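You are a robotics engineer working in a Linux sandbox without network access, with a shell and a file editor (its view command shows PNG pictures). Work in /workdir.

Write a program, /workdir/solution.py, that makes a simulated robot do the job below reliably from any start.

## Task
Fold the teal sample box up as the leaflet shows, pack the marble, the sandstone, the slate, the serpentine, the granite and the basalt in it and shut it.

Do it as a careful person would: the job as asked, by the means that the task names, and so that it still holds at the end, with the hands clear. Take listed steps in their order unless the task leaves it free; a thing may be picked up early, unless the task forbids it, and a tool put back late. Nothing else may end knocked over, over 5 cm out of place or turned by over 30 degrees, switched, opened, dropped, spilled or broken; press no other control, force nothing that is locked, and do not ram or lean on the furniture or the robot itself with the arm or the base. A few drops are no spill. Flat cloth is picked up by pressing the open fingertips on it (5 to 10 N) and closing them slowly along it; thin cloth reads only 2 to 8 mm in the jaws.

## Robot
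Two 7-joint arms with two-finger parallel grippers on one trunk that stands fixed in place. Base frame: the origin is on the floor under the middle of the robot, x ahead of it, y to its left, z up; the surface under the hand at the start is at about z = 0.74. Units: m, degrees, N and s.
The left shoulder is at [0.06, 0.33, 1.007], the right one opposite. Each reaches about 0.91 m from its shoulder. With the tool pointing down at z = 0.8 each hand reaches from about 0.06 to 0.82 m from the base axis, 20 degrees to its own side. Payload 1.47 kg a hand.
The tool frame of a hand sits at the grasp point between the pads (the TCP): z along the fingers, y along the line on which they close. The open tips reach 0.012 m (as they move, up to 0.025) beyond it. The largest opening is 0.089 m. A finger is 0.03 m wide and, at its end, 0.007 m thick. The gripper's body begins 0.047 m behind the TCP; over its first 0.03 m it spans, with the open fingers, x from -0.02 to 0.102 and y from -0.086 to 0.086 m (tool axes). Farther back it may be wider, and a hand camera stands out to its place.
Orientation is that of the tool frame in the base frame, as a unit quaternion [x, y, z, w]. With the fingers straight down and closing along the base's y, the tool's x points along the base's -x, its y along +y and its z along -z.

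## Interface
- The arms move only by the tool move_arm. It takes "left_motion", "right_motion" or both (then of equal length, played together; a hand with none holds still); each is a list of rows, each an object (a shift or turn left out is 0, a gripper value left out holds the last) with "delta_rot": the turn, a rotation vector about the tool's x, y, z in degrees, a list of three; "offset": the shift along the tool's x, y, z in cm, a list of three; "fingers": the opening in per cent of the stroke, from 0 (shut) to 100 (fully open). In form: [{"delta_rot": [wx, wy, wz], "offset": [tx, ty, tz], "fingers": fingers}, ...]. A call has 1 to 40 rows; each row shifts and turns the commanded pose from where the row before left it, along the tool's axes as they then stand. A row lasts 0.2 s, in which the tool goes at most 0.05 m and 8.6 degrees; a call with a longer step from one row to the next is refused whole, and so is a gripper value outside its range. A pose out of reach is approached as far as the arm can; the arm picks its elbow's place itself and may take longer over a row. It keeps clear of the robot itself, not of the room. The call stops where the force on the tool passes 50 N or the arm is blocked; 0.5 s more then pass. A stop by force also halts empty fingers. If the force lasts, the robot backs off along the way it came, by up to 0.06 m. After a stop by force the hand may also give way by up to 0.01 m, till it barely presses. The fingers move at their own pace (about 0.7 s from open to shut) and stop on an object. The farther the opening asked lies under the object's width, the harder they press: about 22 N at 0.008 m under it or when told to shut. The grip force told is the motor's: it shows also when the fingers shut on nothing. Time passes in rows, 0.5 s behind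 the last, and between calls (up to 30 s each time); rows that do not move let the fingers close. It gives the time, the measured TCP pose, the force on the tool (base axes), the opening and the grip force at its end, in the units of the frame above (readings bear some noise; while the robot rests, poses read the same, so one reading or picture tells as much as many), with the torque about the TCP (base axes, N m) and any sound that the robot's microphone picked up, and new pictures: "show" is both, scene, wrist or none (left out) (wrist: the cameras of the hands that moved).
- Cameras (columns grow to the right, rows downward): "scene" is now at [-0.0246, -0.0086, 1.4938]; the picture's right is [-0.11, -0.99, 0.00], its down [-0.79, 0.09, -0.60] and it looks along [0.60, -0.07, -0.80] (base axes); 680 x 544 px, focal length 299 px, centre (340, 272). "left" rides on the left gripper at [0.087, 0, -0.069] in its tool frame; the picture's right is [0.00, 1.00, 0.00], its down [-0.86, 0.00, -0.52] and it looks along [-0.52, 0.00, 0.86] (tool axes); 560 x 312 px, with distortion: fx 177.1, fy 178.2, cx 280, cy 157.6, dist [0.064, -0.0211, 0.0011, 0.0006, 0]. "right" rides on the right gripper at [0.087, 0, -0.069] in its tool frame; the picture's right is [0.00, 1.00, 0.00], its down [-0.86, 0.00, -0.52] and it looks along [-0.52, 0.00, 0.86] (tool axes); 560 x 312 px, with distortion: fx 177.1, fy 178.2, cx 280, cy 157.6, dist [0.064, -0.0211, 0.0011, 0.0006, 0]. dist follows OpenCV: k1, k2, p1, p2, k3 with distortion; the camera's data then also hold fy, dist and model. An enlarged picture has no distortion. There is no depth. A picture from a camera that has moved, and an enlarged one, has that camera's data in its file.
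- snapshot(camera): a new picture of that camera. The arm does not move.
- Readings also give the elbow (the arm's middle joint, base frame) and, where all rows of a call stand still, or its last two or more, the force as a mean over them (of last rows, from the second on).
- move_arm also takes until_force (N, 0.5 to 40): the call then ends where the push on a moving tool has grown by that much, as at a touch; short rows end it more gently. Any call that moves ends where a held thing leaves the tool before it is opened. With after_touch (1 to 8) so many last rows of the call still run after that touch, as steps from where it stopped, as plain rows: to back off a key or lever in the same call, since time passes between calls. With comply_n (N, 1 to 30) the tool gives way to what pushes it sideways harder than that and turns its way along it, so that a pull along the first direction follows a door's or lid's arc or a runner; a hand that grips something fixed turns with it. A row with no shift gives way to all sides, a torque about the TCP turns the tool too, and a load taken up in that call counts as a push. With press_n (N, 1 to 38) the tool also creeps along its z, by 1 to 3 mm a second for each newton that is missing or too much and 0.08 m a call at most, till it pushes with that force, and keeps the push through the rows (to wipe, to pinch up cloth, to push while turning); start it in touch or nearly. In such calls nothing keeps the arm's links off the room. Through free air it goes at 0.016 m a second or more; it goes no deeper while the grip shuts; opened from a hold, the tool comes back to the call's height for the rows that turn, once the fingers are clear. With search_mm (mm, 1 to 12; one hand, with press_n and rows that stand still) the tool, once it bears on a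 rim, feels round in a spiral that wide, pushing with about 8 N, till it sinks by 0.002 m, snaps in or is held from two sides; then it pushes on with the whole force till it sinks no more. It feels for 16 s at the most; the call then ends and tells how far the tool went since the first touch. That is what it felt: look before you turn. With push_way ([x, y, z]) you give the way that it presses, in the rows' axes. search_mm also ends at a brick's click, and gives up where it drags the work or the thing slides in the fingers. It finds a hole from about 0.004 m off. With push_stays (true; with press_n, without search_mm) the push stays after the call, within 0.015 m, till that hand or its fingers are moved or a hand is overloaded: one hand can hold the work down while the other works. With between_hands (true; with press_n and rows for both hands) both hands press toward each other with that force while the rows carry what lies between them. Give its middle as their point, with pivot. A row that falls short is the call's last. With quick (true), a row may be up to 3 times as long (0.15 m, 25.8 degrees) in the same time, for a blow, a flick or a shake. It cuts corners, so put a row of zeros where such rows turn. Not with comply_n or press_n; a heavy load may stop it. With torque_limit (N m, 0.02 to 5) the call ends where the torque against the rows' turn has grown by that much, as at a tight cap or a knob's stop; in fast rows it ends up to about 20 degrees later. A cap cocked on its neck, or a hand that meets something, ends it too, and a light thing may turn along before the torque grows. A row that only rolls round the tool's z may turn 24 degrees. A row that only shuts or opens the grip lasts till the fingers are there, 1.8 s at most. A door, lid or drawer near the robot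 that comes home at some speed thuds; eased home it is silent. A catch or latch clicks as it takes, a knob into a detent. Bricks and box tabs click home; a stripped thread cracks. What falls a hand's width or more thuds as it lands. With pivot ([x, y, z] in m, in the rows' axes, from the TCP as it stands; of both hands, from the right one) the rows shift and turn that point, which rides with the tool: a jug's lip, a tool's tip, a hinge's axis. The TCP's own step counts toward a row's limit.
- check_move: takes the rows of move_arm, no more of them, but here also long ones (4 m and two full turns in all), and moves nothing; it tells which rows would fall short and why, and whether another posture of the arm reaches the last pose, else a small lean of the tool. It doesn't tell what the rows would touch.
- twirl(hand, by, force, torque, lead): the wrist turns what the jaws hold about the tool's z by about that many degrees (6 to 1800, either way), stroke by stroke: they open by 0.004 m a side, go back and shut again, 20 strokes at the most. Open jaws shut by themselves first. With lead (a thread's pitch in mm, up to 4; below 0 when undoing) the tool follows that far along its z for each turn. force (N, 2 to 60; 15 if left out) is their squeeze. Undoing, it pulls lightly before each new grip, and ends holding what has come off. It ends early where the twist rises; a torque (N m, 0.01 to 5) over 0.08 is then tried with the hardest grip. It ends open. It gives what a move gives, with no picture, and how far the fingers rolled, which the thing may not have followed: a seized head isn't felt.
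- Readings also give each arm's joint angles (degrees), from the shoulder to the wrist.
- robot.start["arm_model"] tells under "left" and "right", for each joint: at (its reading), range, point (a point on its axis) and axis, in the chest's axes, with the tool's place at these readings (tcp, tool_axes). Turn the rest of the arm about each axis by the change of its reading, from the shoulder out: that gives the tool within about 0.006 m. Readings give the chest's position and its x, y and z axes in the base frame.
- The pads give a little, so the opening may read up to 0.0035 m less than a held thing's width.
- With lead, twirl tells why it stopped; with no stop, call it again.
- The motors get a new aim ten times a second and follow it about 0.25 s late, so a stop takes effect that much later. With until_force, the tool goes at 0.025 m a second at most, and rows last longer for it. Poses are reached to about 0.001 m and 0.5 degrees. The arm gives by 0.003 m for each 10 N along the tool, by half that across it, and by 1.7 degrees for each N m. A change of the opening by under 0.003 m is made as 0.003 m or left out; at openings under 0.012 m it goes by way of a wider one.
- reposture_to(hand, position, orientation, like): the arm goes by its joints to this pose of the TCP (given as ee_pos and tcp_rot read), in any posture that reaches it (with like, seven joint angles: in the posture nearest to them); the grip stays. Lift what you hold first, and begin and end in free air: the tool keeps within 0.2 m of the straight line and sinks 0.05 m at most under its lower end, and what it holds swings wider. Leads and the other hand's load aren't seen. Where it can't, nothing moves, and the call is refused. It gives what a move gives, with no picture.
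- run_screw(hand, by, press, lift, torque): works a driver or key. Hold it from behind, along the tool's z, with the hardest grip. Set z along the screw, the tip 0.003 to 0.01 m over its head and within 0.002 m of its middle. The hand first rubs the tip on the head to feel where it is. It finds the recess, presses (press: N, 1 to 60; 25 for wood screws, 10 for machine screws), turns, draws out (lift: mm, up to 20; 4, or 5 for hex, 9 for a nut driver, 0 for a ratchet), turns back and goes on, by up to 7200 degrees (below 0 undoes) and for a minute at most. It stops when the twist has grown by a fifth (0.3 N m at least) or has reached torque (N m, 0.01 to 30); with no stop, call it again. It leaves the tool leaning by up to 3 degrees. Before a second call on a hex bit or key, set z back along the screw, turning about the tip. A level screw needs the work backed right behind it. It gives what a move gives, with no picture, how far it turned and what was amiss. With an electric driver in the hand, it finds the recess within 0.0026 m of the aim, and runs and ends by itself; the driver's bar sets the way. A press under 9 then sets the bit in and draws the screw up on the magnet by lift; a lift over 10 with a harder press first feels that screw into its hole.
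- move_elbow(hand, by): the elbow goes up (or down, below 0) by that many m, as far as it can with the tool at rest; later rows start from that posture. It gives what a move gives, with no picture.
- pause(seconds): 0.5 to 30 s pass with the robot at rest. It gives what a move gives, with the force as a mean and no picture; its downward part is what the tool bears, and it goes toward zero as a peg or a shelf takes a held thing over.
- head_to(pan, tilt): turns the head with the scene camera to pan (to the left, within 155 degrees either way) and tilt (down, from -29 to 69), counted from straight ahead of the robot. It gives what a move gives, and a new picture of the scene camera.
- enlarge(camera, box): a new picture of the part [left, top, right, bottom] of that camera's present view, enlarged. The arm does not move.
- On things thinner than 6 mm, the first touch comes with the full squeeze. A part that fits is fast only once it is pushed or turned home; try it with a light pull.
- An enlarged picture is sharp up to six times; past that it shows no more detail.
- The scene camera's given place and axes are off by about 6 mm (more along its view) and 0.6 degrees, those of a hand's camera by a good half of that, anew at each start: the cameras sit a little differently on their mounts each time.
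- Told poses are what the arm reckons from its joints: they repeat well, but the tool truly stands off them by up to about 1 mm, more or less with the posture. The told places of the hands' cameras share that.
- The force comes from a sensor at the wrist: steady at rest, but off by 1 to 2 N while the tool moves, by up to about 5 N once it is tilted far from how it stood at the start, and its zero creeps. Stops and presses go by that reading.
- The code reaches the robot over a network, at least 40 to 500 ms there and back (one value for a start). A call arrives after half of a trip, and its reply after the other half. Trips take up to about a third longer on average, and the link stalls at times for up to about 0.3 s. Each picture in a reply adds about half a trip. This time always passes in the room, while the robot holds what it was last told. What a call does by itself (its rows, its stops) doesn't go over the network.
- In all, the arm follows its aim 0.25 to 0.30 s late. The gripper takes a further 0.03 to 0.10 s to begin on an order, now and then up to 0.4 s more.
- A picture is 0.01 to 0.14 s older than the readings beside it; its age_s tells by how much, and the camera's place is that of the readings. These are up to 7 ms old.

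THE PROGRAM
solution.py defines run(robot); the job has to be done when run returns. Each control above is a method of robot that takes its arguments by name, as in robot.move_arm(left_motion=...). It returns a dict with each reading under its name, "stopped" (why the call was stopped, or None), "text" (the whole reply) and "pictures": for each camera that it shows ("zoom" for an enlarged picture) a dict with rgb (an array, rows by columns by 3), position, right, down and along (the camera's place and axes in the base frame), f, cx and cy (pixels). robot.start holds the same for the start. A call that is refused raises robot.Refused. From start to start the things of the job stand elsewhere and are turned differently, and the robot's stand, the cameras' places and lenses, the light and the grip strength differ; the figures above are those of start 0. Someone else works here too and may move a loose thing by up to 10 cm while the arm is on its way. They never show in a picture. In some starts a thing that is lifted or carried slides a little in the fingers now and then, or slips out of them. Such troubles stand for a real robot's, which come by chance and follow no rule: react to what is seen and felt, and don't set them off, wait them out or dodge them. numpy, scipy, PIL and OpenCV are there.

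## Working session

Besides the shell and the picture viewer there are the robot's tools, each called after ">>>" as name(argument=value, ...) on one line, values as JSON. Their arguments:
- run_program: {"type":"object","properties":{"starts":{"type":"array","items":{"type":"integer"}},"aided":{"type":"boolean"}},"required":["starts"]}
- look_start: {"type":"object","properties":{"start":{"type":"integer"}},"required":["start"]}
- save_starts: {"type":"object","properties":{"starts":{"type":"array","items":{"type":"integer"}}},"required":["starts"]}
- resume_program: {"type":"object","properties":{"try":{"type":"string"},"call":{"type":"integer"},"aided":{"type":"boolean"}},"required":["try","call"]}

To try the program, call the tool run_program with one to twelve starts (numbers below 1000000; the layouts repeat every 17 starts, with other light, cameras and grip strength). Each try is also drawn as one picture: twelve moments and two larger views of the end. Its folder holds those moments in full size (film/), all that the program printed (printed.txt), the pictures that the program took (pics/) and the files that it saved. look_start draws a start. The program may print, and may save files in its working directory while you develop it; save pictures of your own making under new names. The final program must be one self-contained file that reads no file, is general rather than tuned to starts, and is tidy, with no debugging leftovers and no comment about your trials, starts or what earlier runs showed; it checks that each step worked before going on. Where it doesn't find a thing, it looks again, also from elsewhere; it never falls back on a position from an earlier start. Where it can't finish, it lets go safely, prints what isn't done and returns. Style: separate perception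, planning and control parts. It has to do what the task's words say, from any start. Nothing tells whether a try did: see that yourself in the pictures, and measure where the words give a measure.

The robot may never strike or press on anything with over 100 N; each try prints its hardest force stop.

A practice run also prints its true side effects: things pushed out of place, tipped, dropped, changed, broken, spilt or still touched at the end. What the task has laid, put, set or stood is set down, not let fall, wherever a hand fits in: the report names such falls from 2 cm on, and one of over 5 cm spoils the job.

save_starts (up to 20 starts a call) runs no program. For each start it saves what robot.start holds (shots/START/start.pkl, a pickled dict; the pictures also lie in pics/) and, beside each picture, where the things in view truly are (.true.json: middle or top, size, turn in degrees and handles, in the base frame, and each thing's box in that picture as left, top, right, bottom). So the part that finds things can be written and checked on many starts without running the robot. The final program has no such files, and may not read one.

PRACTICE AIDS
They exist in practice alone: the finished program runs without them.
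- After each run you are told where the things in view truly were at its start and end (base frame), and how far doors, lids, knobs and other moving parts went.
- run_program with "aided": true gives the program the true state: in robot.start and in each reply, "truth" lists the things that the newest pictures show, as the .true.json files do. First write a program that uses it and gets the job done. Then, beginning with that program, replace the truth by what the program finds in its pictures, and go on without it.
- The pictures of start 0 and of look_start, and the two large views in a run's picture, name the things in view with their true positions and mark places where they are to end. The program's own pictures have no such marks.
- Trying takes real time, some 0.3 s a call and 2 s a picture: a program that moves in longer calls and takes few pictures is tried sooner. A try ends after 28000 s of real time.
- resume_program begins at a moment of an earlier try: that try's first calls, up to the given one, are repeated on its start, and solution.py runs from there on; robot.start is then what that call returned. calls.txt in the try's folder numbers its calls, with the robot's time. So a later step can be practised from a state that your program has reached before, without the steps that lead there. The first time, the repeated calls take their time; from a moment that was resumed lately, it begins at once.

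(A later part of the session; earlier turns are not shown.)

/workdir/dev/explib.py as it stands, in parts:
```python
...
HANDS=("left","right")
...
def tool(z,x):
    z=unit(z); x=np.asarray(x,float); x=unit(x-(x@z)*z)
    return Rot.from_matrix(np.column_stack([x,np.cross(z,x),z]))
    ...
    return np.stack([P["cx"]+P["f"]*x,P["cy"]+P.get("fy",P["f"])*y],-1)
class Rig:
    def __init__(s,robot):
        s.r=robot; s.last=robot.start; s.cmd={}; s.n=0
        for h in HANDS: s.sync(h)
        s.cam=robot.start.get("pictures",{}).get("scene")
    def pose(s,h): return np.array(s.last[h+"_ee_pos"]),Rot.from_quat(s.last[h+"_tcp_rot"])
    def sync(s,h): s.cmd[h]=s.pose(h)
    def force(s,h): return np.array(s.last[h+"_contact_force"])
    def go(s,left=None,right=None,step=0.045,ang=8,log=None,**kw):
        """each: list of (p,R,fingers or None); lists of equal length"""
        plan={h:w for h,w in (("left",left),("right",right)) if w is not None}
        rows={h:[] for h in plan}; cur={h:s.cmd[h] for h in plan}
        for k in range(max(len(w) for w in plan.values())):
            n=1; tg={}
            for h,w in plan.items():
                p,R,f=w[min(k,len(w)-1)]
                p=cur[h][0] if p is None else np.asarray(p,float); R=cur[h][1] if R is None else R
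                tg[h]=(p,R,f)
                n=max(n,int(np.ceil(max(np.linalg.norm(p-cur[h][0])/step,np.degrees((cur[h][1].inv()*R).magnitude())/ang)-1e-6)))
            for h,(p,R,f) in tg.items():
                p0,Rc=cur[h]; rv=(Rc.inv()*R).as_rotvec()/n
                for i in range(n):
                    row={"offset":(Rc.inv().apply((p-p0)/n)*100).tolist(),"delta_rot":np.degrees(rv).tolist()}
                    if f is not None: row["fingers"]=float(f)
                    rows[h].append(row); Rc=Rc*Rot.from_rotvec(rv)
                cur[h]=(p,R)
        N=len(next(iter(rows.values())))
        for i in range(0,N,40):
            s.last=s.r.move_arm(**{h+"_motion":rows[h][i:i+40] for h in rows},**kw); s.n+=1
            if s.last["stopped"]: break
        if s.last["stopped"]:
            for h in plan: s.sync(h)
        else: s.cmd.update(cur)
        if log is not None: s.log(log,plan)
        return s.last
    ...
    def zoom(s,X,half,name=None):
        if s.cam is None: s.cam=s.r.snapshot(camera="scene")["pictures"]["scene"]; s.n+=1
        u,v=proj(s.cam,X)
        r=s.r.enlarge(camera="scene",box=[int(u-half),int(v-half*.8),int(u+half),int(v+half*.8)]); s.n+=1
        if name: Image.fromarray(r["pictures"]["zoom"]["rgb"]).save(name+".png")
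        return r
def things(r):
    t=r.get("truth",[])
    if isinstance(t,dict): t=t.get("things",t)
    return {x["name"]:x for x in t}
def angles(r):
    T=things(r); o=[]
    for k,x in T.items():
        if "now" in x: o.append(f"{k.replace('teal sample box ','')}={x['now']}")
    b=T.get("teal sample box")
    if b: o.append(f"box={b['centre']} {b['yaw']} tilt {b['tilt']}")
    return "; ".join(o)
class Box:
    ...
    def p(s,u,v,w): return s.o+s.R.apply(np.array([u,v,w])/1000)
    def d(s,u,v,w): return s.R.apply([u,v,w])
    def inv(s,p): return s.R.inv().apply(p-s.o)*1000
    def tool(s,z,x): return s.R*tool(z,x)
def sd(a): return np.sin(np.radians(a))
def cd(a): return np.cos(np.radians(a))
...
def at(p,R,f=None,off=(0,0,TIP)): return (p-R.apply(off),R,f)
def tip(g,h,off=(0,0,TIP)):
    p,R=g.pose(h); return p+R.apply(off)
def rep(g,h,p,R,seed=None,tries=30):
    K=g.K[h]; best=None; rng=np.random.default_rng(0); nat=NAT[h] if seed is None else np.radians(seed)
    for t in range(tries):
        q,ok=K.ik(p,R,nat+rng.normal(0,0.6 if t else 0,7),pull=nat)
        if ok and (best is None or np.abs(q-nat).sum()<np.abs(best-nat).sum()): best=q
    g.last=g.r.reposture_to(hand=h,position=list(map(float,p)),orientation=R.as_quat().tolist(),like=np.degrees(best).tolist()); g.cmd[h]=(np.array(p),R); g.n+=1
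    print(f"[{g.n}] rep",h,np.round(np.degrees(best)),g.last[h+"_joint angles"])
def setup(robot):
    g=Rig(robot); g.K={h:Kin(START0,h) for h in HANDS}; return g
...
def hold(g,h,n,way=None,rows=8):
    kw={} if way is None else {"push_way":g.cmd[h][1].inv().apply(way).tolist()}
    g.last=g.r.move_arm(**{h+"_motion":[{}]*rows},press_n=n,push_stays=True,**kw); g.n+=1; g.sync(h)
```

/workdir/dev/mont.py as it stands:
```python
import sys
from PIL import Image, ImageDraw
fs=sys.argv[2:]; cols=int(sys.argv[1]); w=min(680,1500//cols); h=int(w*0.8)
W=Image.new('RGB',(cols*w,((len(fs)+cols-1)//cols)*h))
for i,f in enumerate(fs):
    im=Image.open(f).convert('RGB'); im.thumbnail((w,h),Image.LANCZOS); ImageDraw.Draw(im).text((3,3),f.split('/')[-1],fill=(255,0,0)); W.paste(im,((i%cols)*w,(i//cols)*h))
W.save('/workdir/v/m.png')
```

View /workdir/v/m.png

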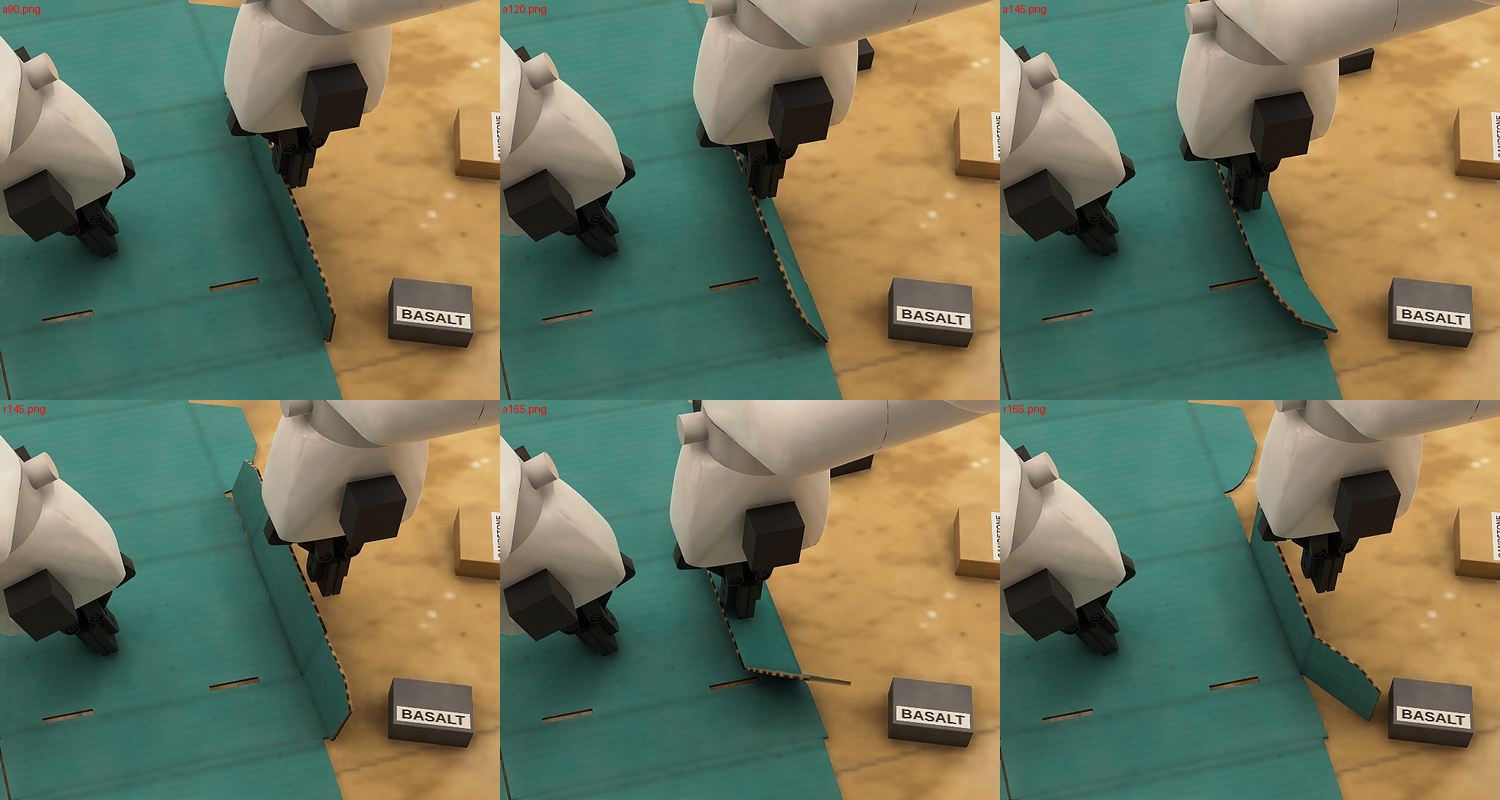

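```bash
cd /workdir
cat > dev/steps.py <<'EOF'
HAND={1:"left",-1:"right"}
def reach(gap): return -29.3+np.sqrt(3025-(gap/2-9)**2)
def pct(gap): return float(np.clip(gap/88.8*100,0,100))
def G(B,p,R,gap=0,x=0,y=0,z=0):
    """pose that puts the tool point (x,y,tip+z) at box point p (mm)"""
    return at(B.p(*p),R,pct(gap),np.array([x,y,reach(gap)+z])/1000)
def mv(g,h,w,**kw): return g.go(**{h:w},**kw)
def Fb(g,B,h): return B.R.inv().apply(g.force(h))
def tipb(g,B,h,x=0,y=0): return B.inv(tip(g,h,np.array([x,y,reach(g.last[h+"_finger_gap"]*1000)])/1000))
def st(g,B,tag,hands=HANDS):
    t=f"[{g.n}] {tag}"
    for h in hands: t+=f" | {h[0]} {np.round(tipb(g,B,h),1)} F={np.round(Fb(g,B,h),1)} g={g.last[h+'_finger_gap']*1000:.1f}"
    if g.last["stopped"]: t+=" STOP "+g.last["stopped"][11:70]
    for l in g.last["text"].split("\n"):
        if "reach" in l or "sound" in l or "heard" in l or "click" in l: t+=" ## "+l[:160]
    print(t)
def look(g,B,name=None,c=(0,0,20),half=80):
    r=g.zoom(B.p(*c),half,name); T=things(r)
    print("   T:",angles(r).replace("right ","R").replace("left ","L"))
    b=T.get("teal sample box")
    if b:
        B.o[:2]=b["centre"][:2]
        yaw=B.R.as_euler("xyz",degrees=True)[2]
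        B.R=Rot.from_euler("z",np.clip(yaw,b["yaw"]+89.5,b["yaw"]+90.5),degrees=True)
    return T
def outward(B,s,tilt=0): return B.tool([0,-s*sd(tilt),-cd(tilt)],[0,s,0])
def hold_at(g,B,s,u,v,n=22,R=None):
    h=HAND[s]; R=outward(B,s,12) if R is None else R
    mv(g,h,[G(B,(u,v,80),R),G(B,(u,v,9),R)])
    hold(g,h,n,[0,0,-1],rows=10); st(g,B,"hold",[h])
def lift(g,B,h,w=90):
    t=tipb(g,B,h); p,R=g.pose(h); g.sync(h); mv(g,h,[(p+[0,0,(w-t[2])/1000],R,None)])
def side(g,B,s,u=0,top=140):
    h=HAND[s]; R=outward(B,s)
    def P(v,w): return G(B,(u,s*v,w),R,x=-15.5)
    def A(th,r): return P(111.5+r*cd(th),1.5+r*sd(th))
    mv(g,h,[P(167,80),P(167,4)])
    mv(g,h,[P(167,-4)],until_force=3,step=0.002); w0=tipb(g,B,h)[2]; st(g,B,"table",[h])
    mv(g,h,[P(167,w0-0.7),P(157,w0-0.7)],until_force=5,step=0.002); v0=s*tipb(g,B,h,-15.5)[1]; st(g,B,f"edge {v0:.1f}",[h])
    way=R.inv().apply(B.d(0,-s,0)).tolist()
    mv(g,h,[(None,None,None)]*6,press_n=10,push_way=way); st(g,B,"press",[h])
    g.cmd[h]=P(v0,w0)[:2]
    mv(g,h,[P(v0-50*(1-cd(th)),w0+50*sd(th)) for th in range(3,46,3)],press_n=10,push_way=way); st(g,B,"arc",[h])
    g.sync(h)
    mv(g,h,[A(th,46) for th in range(50,71,5)]); st(g,B,"70",[h])
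    mv(g,h,[P(111.5+22,45),P(111.5+24,30)],step=0.004); st(g,B,"down",[h])
    mv(g,h,[P(111.5+12,32),P(111.5,38)]+[A(th,40) for th in range(100,top+1,5)],step=0.004); st(g,B,"over",[h])
    mv(g,h,[A(th,40) for th in range(top-10,89,-10)]+[P(135,40),P(135,80)],step=0.008)
def ear(g,B,s,e,gap_end=14,w=22):
    """e=-1 front, +1 back"""
    h=HAND[s]; R=B.tool([0,0,-1],[1,0,0]); uh=-64 if e<0 else 63
    def P(a,b,gap,w=w): return G(B,(uh-e*b,s*(111.5-(a-gap/2)),w),R,gap)
    mv(g,h,[P(-32,-45,0,80),P(-32,-45,0)])
    path=[]
    for psi in range(0,91,10):
        ca,cb=45*sd(psi)-1.5*cd(psi),-45*cd(psi)-1.5*sd(psi)
        k=np.clip((psi-20)/40,0,1)
        a=ca-(13.5*(1-k)+7*k); b=cb-(8*(1-k)+15.5*k)
        path.append(P(a,b,max(0,a+16)))
    mv(g,h,path,step=0.005); st(g,B,"ear90",[h])
    mv(g,h,[P(42,-6,56),P(39,5,52),P(35,14,42),P(28,21,32)],step=0.004); st(g,B,"ear135",[h])
    mv(g,h,[P(21,26,22.5),P(gap_end-1.5,30,gap_end),P(gap_end-1.5,30,gap_end)],step=0.003); st(g,B,"pinch",[h])
    look(g,B,f"ear{s}{e}")
    mv(g,h,[P(28,21,36),P(39,5,54),P(42,-15,56),P(42,-25,56),P(42,-25,56,85)],step=0.01)
EOF
cat > dev/e9.py <<'EOF'
def run(robot):
    g=setup(robot)
    B=Box([0.529,-0.088],6.4)
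    g.go(left=[(None,None,0)],right=[(None,None,0)])
    rep(g,"right",*G(B,(0,-175,150),outward(B,-1))[:2])
    rep(g,"left",*G(B,(0,60,150),outward(B,1,12))[:2])
    hold_at(g,B,1,0,45); side(g,B,-1); look(g,B,"s1")
    lift(g,B,"left"); mv(g,"left",[G(B,(0,180,90),outward(B,1))])
    hold_at(g,B,-1,0,-45); side(g,B,1); look(g,B,"s2")
    ear(g,B,1,-1); look(g,B,"e1")
    lift(g,B,"right"); mv(g,"right",[G(B,(-60,-170,90),outward(B,-1))])
    hold_at(g,B,1,35,50); ear(g,B,-1,-1,gap_end=8); look(g,B,"e2")
EOF
cat dev/explib.py dev/kin.py dev/steps.py dev/e9.py > solution.py
```

```text
(no output)
```

>>> run_program(starts=[0], aided=true)

```text
start 0: the program ran to its end; ended at 121 s after 47 calls; force stops 1, the hardest at 50 N; side effects: samplebox is still touched; picture: runs/011_start0/film.png
truly, at the start (base frame, m): teal sample box middle [0.529, -0.088, 0.741], turned -84.0 degrees; marble middle [0.521, 0.16, 0.75], turned -40.0 degrees; teal sample box inside top [0.531, -0.088, 0.743], turned -84.0 degrees; sandstone middle [0.584, -0.371, 0.75], turned -15.0 degrees; slate middle [0.697, -0.277, 0.75], turned 101.0 degrees; serpentine middle [0.545, 0.295, 0.75], turned 49.0 degrees; granite middle [0.441, 0.14, 0.75], turned 69.0 degrees; basalt middle [0.435, -0.288, 0.75], turned -105.0 degrees; teal sample box left front ear middle [0.422, 0.038, 0.741], turned to -0.0 degrees (shut 90.0, open 0.0); teal sample box left side middle [0.514, 0.048, 0.741], turned to 0.0 degrees (shut 90.0, open 0.0); teal sample box right side middle [0.545, -0.224, 0.741], turned to 0.0 degrees (shut 90.0, open 0.0); teal sample box right back ear middle [0.636, -0.214, 0.741], turned to 0.0 degrees (shut 90.0, open 0.0); teal sample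 box right front ear middle [0.453, -0.234, 0.741], turned to -0.0 degrees (shut 90.0, open 0.0); teal sample box left back ear middle [0.605, 0.059, 0.741], turned to 0.0 degrees (shut 90.0, open 0.0); teal sample box front wall middle [0.438, -0.098, 0.741], turned to -0.0 degrees (shut 90.0, open 0.0); teal sample box wall top middle [0.409, -0.102, 0.741], turned to -0.0 degrees (shut 90.0, open 0.0)
truly, at the end (base frame, m): teal sample box middle [0.541, -0.107, 0.741], turned -81.0 degrees; marble middle [0.521, 0.16, 0.75], turned -40.0 degrees; teal sample box inside top [0.543, -0.106, 0.743], turned -81.0 degrees; sandstone middle [0.584, -0.371, 0.75], turned -15.0 degrees; slate middle [0.697, -0.277, 0.75], turned 101.0 degrees; serpentine middle [0.545, 0.295, 0.75], turned 49.0 degrees; granite middle [0.441, 0.14, 0.75], turned 69.0 degrees; basalt middle [0.435, -0.288, 0.75], turned -105.0 degrees; teal sample box right front ear middle [0.495, -0.206, 0.775], turned to 94.5 degrees (shut 90.0, open 0.0); teal sample box back wall middle [0.633, -0.093, 0.741], turned to 0.1 degrees (shut 90.0, open 0.0); teal sample box left side middle [0.521, 0.029, 0.742], turned to 0.2 degrees (shut 90.0, open 0.0); teal sample box left back ear middle [0.612, 0.042, 0.742], turned to 0.1 degrees (shut 90.0, open 0.0); teal sample box right side middle [0.559, -0.225, 0.766], turned to 72.6 degrees (shut 90.0, open 0.0); teal sample box front wall middle [0.45, -0.12, 0.742], turned to 0.0 degrees (shut 90.0, open 0.0); teal sample box wall top middle [0.422, -0.125, 0.742], turned to -0.0 degrees (shut 90.0, open 0.0); teal sample box lid middle [0.719, -0.08, 0.742], turned to -0.1 degrees (shut 90.0, open 0.0)
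truly, parts that move: teal sample box left front ear turns from 90 (shut) to 0 (open) degrees: -0 at the start, -0 to -0 on the way, 0 at the end; teal sample box left side turns from 90 (shut) to 0 (open) degrees: 0 at the start, 0 to 0.2 on the way, 0.2 at the end; teal sample box right side turns from 90 (shut) to 0 (open) degrees: 0 at the start, 0 to 140.1 on the way, 72.6 at the end; teal sample box right back ear turns from 90 (shut) to 0 (open) degrees: 0 at the start, -9.6 to 0 on the way, -0.7 at the end; teal sample box right front ear turns from 90 (shut) to 0 (open) degrees: -0 at the start, -9.6 to 172 on the way, 94.5 at the end; teal sample box left back ear turns from 90 (shut) to 0 (open) degrees: 0 at the start, 0 to 0.1 on the way, 0.1 at the end; teal sample box front wall turns from 90 (shut) to 0 (open) degrees: -0 at the start, -0 to -0 on the way, 0 at the end; teal sample box wall top turns from 90 (shut) to 0 (open) degrees: -0 at the start, -0 to -0 on the way, -0 at the end
(right hand): the force on the tool changed by as muc
[8] edge 163.2 | r [   1.1 -178.7   -0.2] F=[ 0.9 -1.3  1.3] g=0.0 STOP row 6 (right hand): the force on the tool changed by as muc
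[9] press | r [   1.  -178.5   -0.1] F=[ -0.2 -10.2   2.6] g=0.0
[10] arc | r [   0.8 -165.2   35.2] F=[-0.1 -8.4  2.5] g=0.0
[11] 70 | r [   1.1 -141.5   49.7] F=[-2.2 -6.2 11.1] g=0.0
[12] down | r [  -0.1 -146.8   29.8] F=[ 0.1 -3.1  1.8] g=0.0
[13] over | r [ -0.9 -96.1  29.1] F=[-1.9 -8.7  4.6] g=0.0
   T: Rside=72.3; Lside=0.1; front wall=0.0; back wall=0.1; Rfront ear=-0.7; Rback ear=-0.8; Lback ear=0.1; Lfront ear=0.0; box=[0.532, -0.089, 0.741] -84.0 tilt 0
[19] hold | r [  1.7 -38.9   5.5] F=[-7.3 -2.2 20.6] g=0.0
[21] table | l [ -3.6 185.   -1.2] F=[-0.4  0.4  1. ] g=0.0 STOP row 2 (left hand): the force on the tool changed by as much
[22] edge 166.2 | l [  0.1 181.7  -1.2] F=[-0.3 -0.1  0.5] g=0.0 STOP row 5 (left hand): the force on the tool changed by as much
[23] press | l [  0.1 167.5  -1.1] F=[-0.1  2.4  2.9] g=0.0
[24] arc | l [-0.6 94.9 33.1] F=[-0.2  0.2  0. ] g=0.0
[25] 70 | l [ -0.1 142.7  45. ] F=[-0.2  0.2  0.1] g=0.0
[26] down | l [  0.4 150.6  30.5] F=[-0.3  0.2  0.2] g=0.0
[27] over | l [ 0.5 96.  27.4] F=[-0.5  0.3 -0.2] g=0.0
   T: Rside=72.0; front wall=0.0; back wall=-0.0; Lside=0.2; wall top=-0.0; Rfront ear=-0.7; Rback ear=-0.7; Lback ear=0.1; box=[0.536, -0.105, 0.741] -82.0 tilt 0
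[31] ear90 | l [-80.5 100.8  22.2] F=[-0.3  0.  -0.1] g=54.0
[32] ear135 | l [-41.7  99.4  22. ] F=[-0.4  0.2  0. ] g=31.9
[33] pinch | l [-33.6 105.6  21.4] F=[-0.5 -0.   0.1] g=13.9
   T: Lside=0.2; Lfront ear=0.0; Rside=72.0; front wall=0.0; back wall=0.0; wall top=-0.0; Rfront ear=-0.7; Rback ear=-0.7; box=[0.536, -0.105, 0.741] -82.0 tilt 0
   T: Rside=72.0; front wall=0.0; back wall=0.0; Lfront ear=0.0; wall top=-0.0; Rfront ear=-0.7; Rback ear=-0.7; Lside=0.2; box=[0.536, -0.105, 0.741] -82.0 tilt 0
[40] hold | l [37.7 48.5  4.2] F=[-5.9  5.2 21.8] g=0.0
[42] ear90 | r [ -81.4 -100.9   22.3] F=[-1.1 -0.4  0. ] g=54.0
[43] ear135 | r [-43.1 -99.7  22.8] F=[-1.6 -0.4  0.1] g=32.4
[44] pinch | r [ -37.  -111.8   22.1] F=[-6.6 -4.5  2.2] g=7.9
   T: Rfront ear=172.0; Rside=90.6; back wall=0.1; Lside=0.2; Lback ear=0.1; front wall=0.0; Rback ear=-0.7; wall top=-0.0; box=[0.541, -0.107, 0.741] -81.0 tilt 0
   T: Rfront ear=94.5; back wall=0.1; Lside=0.2; Lback ear=0.1; Rside=72.6; front wall=0.0; wall top=-0.0; lid=-0.1; box=[0.541, -0.107, 0.741] -81.0 tilt 0
```

```bash
cd /workdir; head -8 runs/011_start0/printed.txt | cut -c1-200; sed -n 14,24p runs/011_start0/calls.txt; ls runs/011_start0/film; R=runs/011_start0; python3 dev/mont.py 3 $R/s1.png $R/s2.png $R/e2.png
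```

```text
[2] rep right [ 16.   8.  -8. 117.   1.  56.  91.] [13.4, 7.5, -5.6, 116.8, 0.7, 55.5, 90.9]
[3] rep left [ 40.  19.  -6. 104.  14.  50. 122.] [40.9, 18.8, -7.1, 104.0, 14.7, 50.6, 121.9]
[5] hold | l [ 1.5 43.7  4.1] F=[-6.9  5.9 22.7] g=0.0
[7] table | r [  -1.1 -182.4    0. ] F=[-0.2 -0.2  0.1] g=0.0 STOP row 4 (right hand): the force on the tool changed by as muc
[8] edge 163.2 | r [   1.1 -178.7   -0.2] F=[ 0.9 -1.3  1.3] g=0.0 STOP row 6 (right hand): the force on the tool changed by as muc
[9] press | r [   1.  -178.5   -0.1] F=[ -0.2 -10.2   2.6] g=0.0
[10] arc | r [   0.8 -165.2   35.2] F=[-0.1 -8.4  2.5] g=0.0
[11] 70 | r [   1.1 -141.5   49.7] F=[-2.2 -6.2 11.1] g=0.0
14 42.2 s move_arm
15 42.5 s enlarge
16 44.2 s move_arm
17 45.6 s move_arm
18 47.7 s move_arm
19 50.5 s move_arm
20 52.2 s move_arm
21 53.5 s move_arm
22 55.3 s move_arm
23 57.4 s move_arm
24 61.3 s move_arm
00_0s.png
01_14s.png
02_20s.png
03_32s.png
04_44s.png
05_57s.png
06_63s.png
07_78s.png
08_92s.png
09_106s.png
10_114s.png
11_121s.png
```

View /workdir/v/m.png

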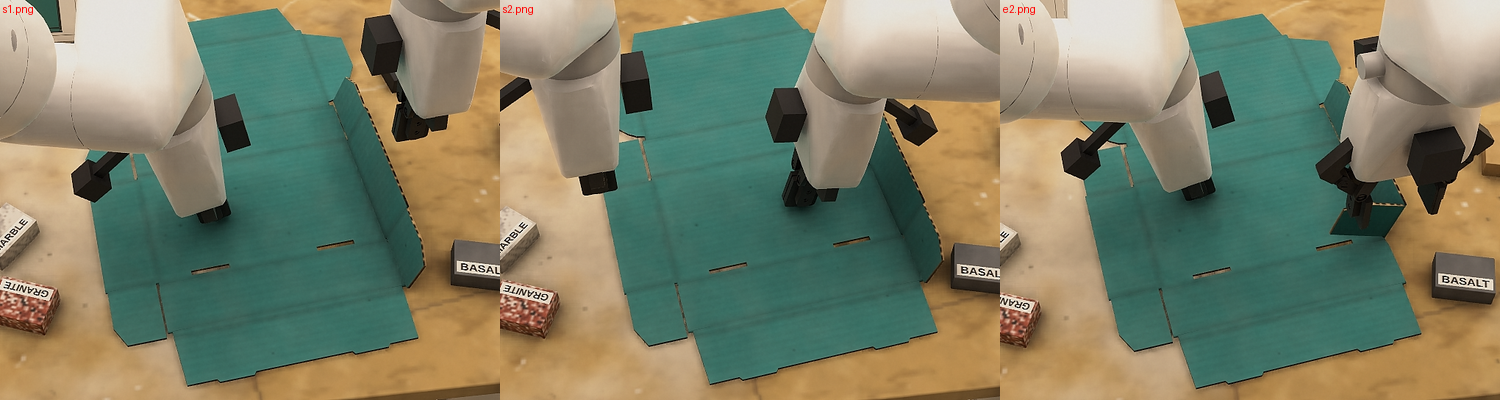

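```bash
cd /workdir; python3 - <<'EOF'
s=open('dev/steps.py').read()
s=s.replace("mv(g,h,[(p+[0,0,(w-t[2])/1000],R,None)])","mv(g,h,[(p+[0,0,(w-t[2])/1000],R,None)]); g.sync(h)")
s=s.replace("""    g.sync(h)
    mv(g,h,[A(th,46) for th in range(50,71,5)]); st(g,B,"70",[h])
    mv(g,h,[P(111.5+22,45),P(111.5+24,30)],step=0.004); st(g,B,"down",[h])""","""    g.sync(h); g.cmd[h]=(g.cmd[h][0]+B.d(0,-s*0.004,0),g.cmd[h][1])
    mv(g,h,[A(th,47.5) for th in range(50,71,5)]); st(g,B,"70",[h])
    mv(g,h,[P(111.5+24,45),P(111.5+26,30)],step=0.004); st(g,B,"down",[h])""")
s+='''
def front(g,B,s=-1,v=35):
    h=HAND[s]; R=outward(B,s)
    def P(a,w,gap=0): return G(B,(a-gap/2,s*v,w),R,gap)     # a: pad face of the inner finger
    mv(g,h,[P(-187,80),P(-187,12)]); mv(g,h,[P(-187,4)],step=0.004)
    mv(g,h,[P(-187,-4)],until_force=3,step=0.002); w0=tipb(g,B,h)[2]; st(g,B,"table",[h])
    mv(g,h,[P(-187,w0-0.7),P(-175,w0-0.7)],until_force=5,step=0.002); a0=tipb(g,B,h)[0]; st(g,B,f"edge {a0+7:.1f}",[h])
    way=R.inv().apply(B.d(1,0,0)).tolist()
    mv(g,h,[(None,None,None)]*6,press_n=8,push_way=way); st(g,B,"press",[h])
    g.cmd[h]=P(a0,w0)[:2]
    mv(g,h,[P(a0+107*(1-cd(th)),w0+106*sd(th)) for th in np.arange(2,21,2)],press_n=8,push_way=way); st(g,B,"arc20",[h])
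    look(g,B,"f20",c=(-80,0,40))
    g.cmd[h]=P(a0+107*(1-cd(20)),w0+106*sd(20))[:2]
    mv(g,h,[P(a0+107*(1-cd(th)),w0+104*sd(th)) for th in np.arange(22,41,2)],press_n=6,push_way=way); st(g,B,"arc40",[h])
    look(g,B,"f40",c=(-80,0,40))
    g.sync(h); g.cmd[h]=(g.cmd[h][0]+B.d(0.003,0,0),g.cmd[h][1])
    def A(th,r): return P(-66.5-7-r*cd(th),1.5+r*sd(th))
    mv(g,h,[A(th,103) for th in range(45,71,5)],step=0.005); st(g,B,"70",[h])
    look(g,B,"f70",c=(-80,0,40))
    mv(g,h,[P(-120,96),P(-122,85)],step=0.004); st(g,B,"down",[h])
    mv(g,h,[P(-100,88),P(-78,92)],step=0.005); st(g,B,"up",[h])
    look(g,B,"f90",c=(-80,0,40))
def roll(g,B,s=-1,v=35):
    h=HAND[s]; R=outward(B,s)
    def P(a,w,gap=0): return G(B,(a-gap/2,s*v,w),R,gap)
    def A(phi,r=37):
        k=np.clip((phi-75)/30,0,1)
        a=-62.5+r*sd(phi)-1.5*cd(phi)-7*(1-k)
        return P(a,53+r*cd(phi)+1.5*sd(phi),max(a+71,10))
    for p0,p1 in ((0,30),(30,60),(60,90),(90,120),(120,140)):
        mv(g,h,[A(phi) for phi in range(p0+5,p1+1,5)],step=0.004); st(g,B,f"roll{p1}")
        look(g,B,f"r{p1}",c=(-40,0,40))
    for gap in (24,16,12,8):
        mv(g,h,[P(-68+gap,20,gap)]*2,step=0.003); st(g,B,f"pinch{gap}")
    look(g,B,"rp",c=(-40,0,40))
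    mv(g,h,[P(-50,20,26)]*2); mv(g,h,[P(-50,90,26)]); st(g,B,"out")
    look(g,B,"rq",c=(-40,0,40))
'''
open('dev/steps.py','w').write(s)
EOF
cat > dev/e9.py <<'EOF'
def run(robot):
    g=setup(robot)
    B=Box([0.529,-0.088],6.4)
    g.go(left=[(None,None,0)],right=[(None,None,0)])
    rep(g,"right",*G(B,(0,-175,150),outward(B,-1))[:2])
    rep(g,"left",*G(B,(0,60,150),outward(B,1,12))[:2])
    hold_at(g,B,1,0,45); side(g,B,-1,top=145); look(g,B,"s1")
    lift(g,B,"left"); mv(g,"left",[G(B,(0,180,90),outward(B,1))])
    hold_at(g,B,-1,0,-45); side(g,B,1,top=145); look(g,B,"s2")
    ear(g,B,1,-1,gap_end=12); look(g,B,"e1")
    lift(g,B,"right"); mv(g,"right",[G(B,(-60,-170,90),outward(B,-1))])
    hold_at(g,B,1,25,55,25,B.tool([0,-sd(8),-cd(8)],[1,0,0])); ear(g,B,-1,-1,gap_end=12); look(g,B,"e2")
    front(g,B); roll(g,B)
EOF
cat dev/explib.py dev/kin.py dev/steps.py dev/e9.py > solution.py
```

```text
(no output)
```

>>> run_program(starts=[0], aided=true)

```text
start 0: the program ran to its end; ended at 173 s after 79 calls; force stops 1, the hardest at 50 N; side effects: samplebox is still touched; picture: runs/012_start0/film.png
truly, at the start (base frame, m): teal sample box middle [0.529, -0.088, 0.741], turned -84.0 degrees; marble middle [0.521, 0.16, 0.75], turned -40.0 degrees; teal sample box inside top [0.531, -0.088, 0.743], turned -84.0 degrees; sandstone middle [0.584, -0.371, 0.75], turned -15.0 degrees; slate middle [0.697, -0.277, 0.75], turned 101.0 degrees; serpentine middle [0.545, 0.295, 0.75], turned 49.0 degrees; granite middle [0.441, 0.14, 0.75], turned 69.0 degrees; basalt middle [0.435, -0.288, 0.75], turned -105.0 degrees; teal sample box left front ear middle [0.422, 0.038, 0.741], turned to -0.0 degrees (shut 90.0, open 0.0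); teal sample box left side middle [0.514, 0.048, 0.741], turned to 0.0 degrees (shut 90.0, open 0.0); teal sample box right side middle [0.545, -0.224, 0.741], turned to 0.0 degrees (shut 90.0, open 0.0); teal sample box right back ear middle [0.636, -0.214, 0.741], turned to 0.0 degrees (shut 90.0, open 0.0); teal sample box right front ear middle [0.453, -0.234, 0.741], turned to -0.0 degrees (shut 90.0, open 0.0); teal sample box left back ear middle [0.605, 0.059, 0.741], turned to 0.0 degrees (shut 90.0, open 0.0); teal sample box front wall middle [0.438, -0.098, 0.741], turned to -0.0 degrees (shut 90.0, open 0.0); teal sample box wall top middle [0.409, -0.102, 0.741], turned to -0.0 degrees (shut 90.0, open 0.0)
truly, at the end (base frame, m): teal sample box middle [0.556, -0.043, 0.741], turned -91.0 degrees; marble middle [0.521, 0.16, 0.75], turned -40.0 degrees; teal sample box inside top [0.558, -0.043, 0.743], turned -91.0 degrees; sandstone middle [0.584, -0.371, 0.75], turned -15.0 degrees; slate middle [0.697, -0.277, 0.75], turned 101.0 degrees; serpentine middle [0.545, 0.295, 0.75], turned 49.0 degrees; granite middle [0.441, 0.151, 0.75], turned 76.0 degrees; basalt middle [0.435, -0.288, 0.75], turned -105.0 degrees; teal sample box back wall middle [0.648, -0.045, 0.741], turned to 0.0 degrees (shut 90.0, open 0.0); teal sample box front wall middle [0.464, -0.041, 0.742], turned to 0.1 degrees (shut 90.0, open 0.0); teal sample box wall top middle [0.435, -0.04, 0.742], turned to -0.0 degrees (shut 90.0, open 0.0); teal sample box left side middle [0.559, 0.093, 0.749], turned to 16.5 degrees (shut 90.0, open 0.0); teal sample box right front ear middle [0.461, -0.158, 0.766], turned to 1.3 degrees (shut 90.0, open 0.0); teal sample box right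 side middle [0.554, -0.161, 0.766], turned to 75.6 degrees (shut 90.0, open 0.0); teal sample box inner wall middle [0.407, -0.04, 0.742], turned to 0.0 degrees (shut 90.0, open 0.0); teal sample box left back ear middle [0.651, 0.091, 0.749], turned to 0.1 degrees (shut 90.0, open 0.0)
truly, parts that move: teal sample box left front ear turns from 90 (shut) to 0 (open) degrees: -0 at the start, -0 to 1.2 on the way, 1.2 at the end; teal sample box left side turns from 90 (shut) to 0 (open) degrees: 0 at the start, 0 to 40.9 on the way, 16.5 at the end; teal sample box right side turns from 90 (shut) to 0 (open) degrees: 0 at the start, 0 to 140.3 on the way, 75.6 at the end; teal sample box right back ear turns from 90 (shut) to 0 (open) degrees: 0 at the start, -9.8 to 0 on the way, -0.9 at the end; teal sample box right front ear turns from 90 (shut) to 0 (open) degrees: -0 at the start, -9.8 to 1.4 on the way, 1.3 at the end; teal sample box left back ear turns from 90 (shut) to 0 (open) degrees: 0 at the start, 0 to 0.1 on the way, 0.1 at the end; teal sample box front wall turns from 90 (shut) to 0 (open) degrees: -0 at the start, -0.7 to 0.5 on the way, 0.1 at the end; teal sample box wall top turns from 90 (shut) to 0 (open) degrees: -0 at the start, -0 to 0.6 on the way, -0 at the end

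   T: back wall=0.0; front wall=0.1; Rfront ear=1.4; wall top=-0.0; Lside=16.5; Rside=75.6; inner wall=0.0; Lback ear=0.1; box=[0.556, -0.043, 0.741] -91.0 tilt 0
[62] roll30 | l [1.4 7.7 2.4] F=[-0.6  0.3  0.7] g=0.0 | r [-83.5 -35.3  91.1] F=[-0.5 -0.4 -0.3] g=10.0 ## right hand out of reach, approached as far as the arm can: row 3 (row 3: the arm would meet the other arm; short by 0.003 m and 0.0 degrees)
   T: back wall=0.0; front wall=0.1; Rfront ear=1.4; wall top=-0.0; Lside=16.5; Rside=75.6; inner wall=0.0; Lback ear=0.1; box=[0.556, -0.043, 0.741] -91.0 tilt 0
[64] roll60 | l [1.4 7.7 2.4] F=[-0.7  0.6  0.8] g=0.0 | r [-79.6 -34.8  81.4] F=[-0.4 -0.3 -0.1] g=32.9
   T: back wall=0.0; front wall=0.1; Rfront ear=1.4; wall top=-0.0; Lside=16.5; Rside=75.6; inner wall=0.0; Lback ear=0.1; box=[0.556, -0.043, 0.741] -91.0 tilt 0
[66] roll90 | l [1.4 7.7 2.4] F=[-0.6  0.3  0.7] g=0.0 | r [-74.6 -34.9  63.8] F=[-0.5 -0.5 -0.1] g=41.5
   T: front wall=0.1; back wall=0.0; wall top=-0.0; Rfront ear=1.4; inner wall=0.0; Lside=16.5; Rside=75.6; Lback ear=0.1; box=[0.556, -0.043, 0.741] -91.0 tilt 0
[68] roll120 | l [1.4 7.7 2.4] F=[-0.5  0.4  0.7] g=0.0 | r [-75.1 -34.7  44.6] F=[-0.2 -0.3 -0.1] g=41.5
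   T: front wall=0.1; wall top=-0.0; Rfront ear=1.4; back wall=0.0; inner wall=0.0; Rside=75.6; Lside=16.5; Lback ear=0.1; box=[0.556, -0.043, 0.741] -91.0 tilt 0
[70] roll140 | l [1.4 7.7 2.4] F=[-0.4  0.5  0.8] g=0.0 | r [-79.  -34.6  33.9] F=[-0.5 -0.3  0. ] g=33.1
   T: front wall=0.1; wall top=-0.0; Rfront ear=1.3; back wall=0.0; inner wall=0.0; Rside=75.6; Lside=16.5; Lback ear=0.1; box=[0.556, -0.043, 0.741] -91.0 tilt 0
[72] pinch24 | l [1.4 7.7 2.4] F=[-0.5  0.2  0.9] g=0.0 | r [-80.5 -34.7  28.3] F=[-0.5 -0.2  0.1] g=24.4
[73] pinch16 | l [1.4 7.7 2.4] F=[-0.5  0.2  0.8] g=0.0 | r [-84.8 -34.5  28.2] F=[-0.3 -0.4 -0.2] g=16.3
[74] pinch12 | l [1.4 7.7 2.4] F=[-0.5  0.3  0.9] g=0.0 | r [-86.6 -34.4  28.4] F=[-0.4 -0.4 -0.1] g=12.4
[75] pinch8 | l [1.4 7.7 2.4] F=[-0.6  0.2  1. ] g=0.0 | r [-88.2 -34.1  28.6] F=[-0.1 -0.3 -0.1] g=8.9
   T: front wall=0.1; wall top=-0.0; Rfront ear=1.3; inner wall=0.0; back wall=0.0; Rside=75.6; Lside=16.5; Lback ear=0.1; box=[0.556, -0.043, 0.741] -91.0 tilt 0
[78] out | l [1.4 7.7 2.4] F=[-0.7  0.4  1. ] g=0.0 | r [-87.8 -34.4  98.1] F=[-0.6 -0.3 -0.1] g=25.6
   T: back wall=0.0; front wall=0.1; wall top=-0.0; Lside=16.5; Rfront ear=1.3; Rside=75.6; inner wall=0.0; Lback ear=0.1; box=[0.556, -0.043, 0.741] -91.0 tilt 0
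```

```bash
cd /workdir; cat > dev/pr.sh <<'EOF'
#!/bin/bash
d=$(ls -d /workdir/runs/* | tail -1); [ -n "$2" ] && d=$(ls -d /workdir/runs/$2* | tail -1)
n=$(wc -c < $d/printed.txt); m=$((n-2400)); [ "$1" = all ] && m=$n
[ $m -gt 0 ] && head -c $m $d/printed.txt | sed -e 's/STOP row.*asked.*/STOP/; s/STOP row.*by as muc.*/STOP/; s/  */ /g; s/\[ /[/g' | cut -c1-220
EOF
chmod +x dev/pr.sh; dev/pr.sh
```

```text
[2] rep right [16. 8. -8. 117. 1. 56. 91.] [13.4, 7.5, -5.6, 116.8, 0.7, 55.5, 90.9]
[3] rep left [40. 19. -6. 104. 14. 50. 122.] [40.9, 18.7, -7.1, 104.2, 14.8, 50.4, 122.1]
[5] hold | l [1.6 43.7 4.1] F=[-7. 6. 22.8] g=0.0
[7] table | r [-1. -182.3 0. ] F=[-0. -0.1 0. ] g=0.0 STOP
[8] edge 162.9 | r [1.3 -178.4 0. ] F=[0.7 -1.4 1.4] g=0.0 STOP
[9] press | r [1.1 -178.4 0.1] F=[1.6 -10.2 1.8] g=0.0
[10] arc | r [0.9 -165.4 34.9] F=[0.1 -8.5 2.7] g=0.0
[11] 70 | r [0.8 -145.5 48.6] F=[1.6 -4.9 4.6] g=0.0
[12] down | r [0.8 -162.3 37.3] F=[-5.4 -15.8 15.1] g=0.0
[13] over | r [-0.9 -97.3 27.1] F=[-4. -6.8 8.2] g=0.0
 T: Rside=72.6; Lside=0.1; back wall=0.1; front wall=0.0; Rfront ear=-0.8; Rback ear=-0.8; Lback ear=0.1; Lfront ear=0.0; box=[0.532, -0.088, 0.741] -83.0 tilt 0
[19] hold | r [1.5 -42.8 5.6] F=[-7.9 -1.2 22.3] g=0.0
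[21] table | l [-0.1 181.3 -1.3] F=[-0.2 0.1 0.4] g=0.0 STOP
[22] edge 162.6 | l [1. 178.1 -1.2] F=[0.4 0.6 1.8] g=0.0 STOP
[23] press | l [1.2 178.2 -1.3] F=[-1.8 9.3 5.7] g=0.0
[24] arc | l [1.4 165.1 32.4] F=[-0.2 8.2 2.2] g=0.0
[25] 70 | l [-0.7 140.9 47.3] F=[-0.3 0.1 0. ] g=0.0
[26] down | l [-0.9 150.9 30.8] F=[-0.4 0.3 0.1] g=0.0
[27] over | l [-0.9 91.4 25.2] F=[-0.4 0. 0.1] g=0.0
 T: Rside=72.6; Lside=16.2; front wall=0.0; back wall=0.1; Rfront ear=-0.8; Rback ear=-0.8; Lfront ear=0.0; wall top=-0.0; box=[0.536, -0.089, 0.741] -83.0 tilt 0
[31] ear90 | l [-82.1 98.7 23.2] F=[-0.4 -0.1 -0.1] g=54.0
[32] ear135 | l [-43.9 97.8 22.5] F=[-0.5 0.3 0.1] g=31.9
[33] pinch | l [-35. 104.9 23.4] F=[-0.5 0.1 -0.1] g=12.0
 T: Lside=16.2; Rside=72.5; Lfront ear=-0.0; front wall=0.0; back wall=0.1; Rfront ear=-0.8; Rback ear=-0.8; wall top=-0.0; box=[0.536, -0.088, 0.741] -83.0 tilt 0
 T: Rside=72.5; front wall=0.0; Lfront ear=-0.0; back wall=0.1; Rfront ear=-0.8; Rback ear=-0.8; wall top=-0.0; Lside=16.2; box=[0.536, -0.088, 0.741] -83.0 tilt 0
[40] hold | l [27. 50. 1.3] F=[-7.3 6.1 25.4] g=0.0
[42] ear90 | r [-80.2 -101. 22.5] F=[-2.7 -2.5 1.8] g=52.4
[43] ear135 | r [-42.1 -99.6 21.8] F=[-1.6 -1.8 1.5] g=32.4
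[44] pinch | r [-32.9 -107.2 21.5] F=[-1.3 -1.3 0.7] g=11.5
 T: Rside=107.4; Rfront ear=-0.7; back wall=0.0; Lside=16.2; front wall=-0.0; Lback ear=0.1; Rback ear=-0.9; wall top=0.4; box=[0.549, -0.072, 0.741] -86.0 tilt 0
 T: Rfront ear=1.4; back wall=-0.0; front wall=0.0; Rside=75.7; Lside=16.5; wall top=0.3; Lback ear=0.1; Rback ear=-0.9; box=[0.548, -0.043, 0.741] -92.0 tilt 0
[50] table | r [-186.6 -35.2 -0.1] F=[-0.5 -0.3 0. ] g=0.0 STOP
[51] edge -177.6 | r [-184.6 -33.9 -0.2] F=[-0.3 -0.5 0.2] g=0.0 STOP
[52] press | r [-176.3 -34. -0.1] F=[-3.1 -0.4 3.4] g=0.0
[53] arc20 | r [-141.3 -35. 35.3] F=[-0.6 -0.8 -0.2] g=0.0
 T: inner wall=0.0; wall top=0.0; front wall=0.1; back wall=-0.0; Rfront ear=1.4; Lside=16.5; Rside=75.6; Lback ear=0.1; box=[0.556, -0.043, 0.741] -91.0 tilt 0
[55] arc40 | r [-107.2 -34.9 65.7] F=[-0.3 -0.2 -0.1] g=0.0
 T: back wall=-0.0; wall top=-0.0; front wall=0.1; inner wall=0.0; Rfront ear=1.4; Lside=16.5; Rside=75.6; Lback ear=0.1; box=[0.556, -0.043, 0.741] -91.0 tilt 0
[57] 70 | r [-111.5 -35.4 98.8] F=[-0.4 -0.2 -0.2] g=0.0
 T: back wall=0.0; front wall=0.1; wall top=-0.0; Lside=16.5; Rfront ear=1.4; Rside=75.6; inner wall=0.0; Lback ear=0.1; box=[0.556, -0.043, 0.741] -91.0 tilt 0
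[59] down | r [-125.6 -34.1 84.8] F=[-0.5 -0.3 -0.2] g=0.0
[60] up | r [-83.3 -35.5 91.5] F=[-0.6 -0.3 -0.3] g=0.0
 T: back wall=0.0; front wall=0.1; Rfront ear=1.4; wall top=-0.0; Lside=16.5; Rside=75.6; inner w
```

```bash
cd /workdir
python3 - <<'EOF'
s=open('dev/explib.py').read()
s=s.replace("""        if s.last["stopped"]:
            for h in plan: s.sync(h)
""","""        if (s.last["stopped"] and "as was asked" not in s.last["stopped"]) or "out of reach" in s.last["text"]:
            print(f"!! [{s.n}]",s.last["stopped"],[l for l in s.last["text"].split("\\n") if "out of reach" in l])
            if not s.lenient: raise Bad()
        if s.last["stopped"]:
            for h in plan: s.sync(h)
""").replace("class Rig:\n","class Bad(Exception): pass\nclass Rig:\n    lenient=False\n")
s+='''
def run(robot):
    g=setup(robot)
    try: main(g)
    except Bad:
        p=(g.pose("left")[0]+g.pose("right")[0])/2; print(angles(g.zoom(p,90,"bad")))
'''
open('dev/explib.py','w').write(s)
s=open('dev/steps.py').read()
a=s.index('    mv(g,h,[P(v0-50*(1-cd(th))'); b=s.index('def ear(')
s=s[:a]+'''    mv(g,h,[P(v0-50*(1-cd(th)),w0+50*sd(th)) for th in range(3,37,3)],press_n=10,push_way=way); st(g,B,"arc",[h])
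    g.sync(h); g.cmd[h]=(g.cmd[h][0]+B.d(0,-s*0.004,0),g.cmd[h][1])
    t=tipb(g,B,h)
    mv(g,h,[P(v0+7,t[2])],step=0.005); g.sync(h)
    d=v0-162.5
    path=[P(v0+4,w0+1.5)]+[P(111.5+d+51*cd(th)+1.5*sd(th),w0+1.5+(50*sd(th)-50*sd(14))*0.96) for th in range(14,91,4)]
    mv(g,h,path,step=0.006); st(g,B,"90",[h])
    mv(g,h,[P(111.5+d+40*cd(th)+1.5*sd(th),w0+1.5+40*sd(th)-1.5*cd(th)) for th in range(100,top+1,5)],step=0.004); st(g,B,"over",[h])
    mv(g,h,[A(th,41) for th in range(top-10,89,-10)]+[P(140,42),P(140,80)],step=0.008)
'''+s[b:]
s=s.replace("def ear(g,B,s,e,gap_end=14,w=22)","def ear(g,B,s,e,gap_end=14,w=8)").replace("[P(-32,-45,0,80),P(-32,-45,0)])","[P(-42,-45,0,80),P(-42,-45,0,24)]); mv(g,h,[P(-32,-45,0,22),P(-28,-45,0)],step=0.005)")
s=s.replace("""    look(g,B,f"ear{s}{e}")\n""","")
a=s.index('    mv(g,h,[P(a0+107*(1-cd(th)),w0+106'); b=s.index('def roll(')
s=s[:a]+'''    mv(g,h,[P(a0+107*(1-cd(th)),w0+105*sd(th)) for th in np.arange(2,39,2)],press_n=8,push_way=way); st(g,B,"arc",[h])
    look(g,B,"f40",c=(-80,0,40))
    g.sync(h); g.cmd[h]=(g.cmd[h][0]+B.d(0.003,0,0),g.cmd[h][1])
    t=tipb(g,B,h)
    mv(g,h,[P(-195,t[2])],step=0.005); g.sync(h)
    look(g,B,"f41",c=(-80,0,40))
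    path=[P(-192,6)]+[P(-66.5-13.5-107*cd(th)-1.5*sd(th),6+(107*sd(th)-107*sd(14))) for th in range(14,91,4)]
    mv(g,h,path[:11],step=0.008); st(g,B,"50",[h])
    mv(g,h,path[11:],step=0.008); st(g,B,"up",[h])
    look(g,B,"f90",c=(-80,0,40))
'''+s[b:]
open('dev/steps.py','w').write(s)
s=open('dev/e9.py').read().replace("def run(robot):\n    g=setup(robot)\n","def main(g):\n").replace("top=145","top=150")
open('dev/e9.py','w').write(s)
EOF
cat dev/explib.py dev/kin.py dev/steps.py dev/e9.py > solution.py
```

```text
(no output)
```

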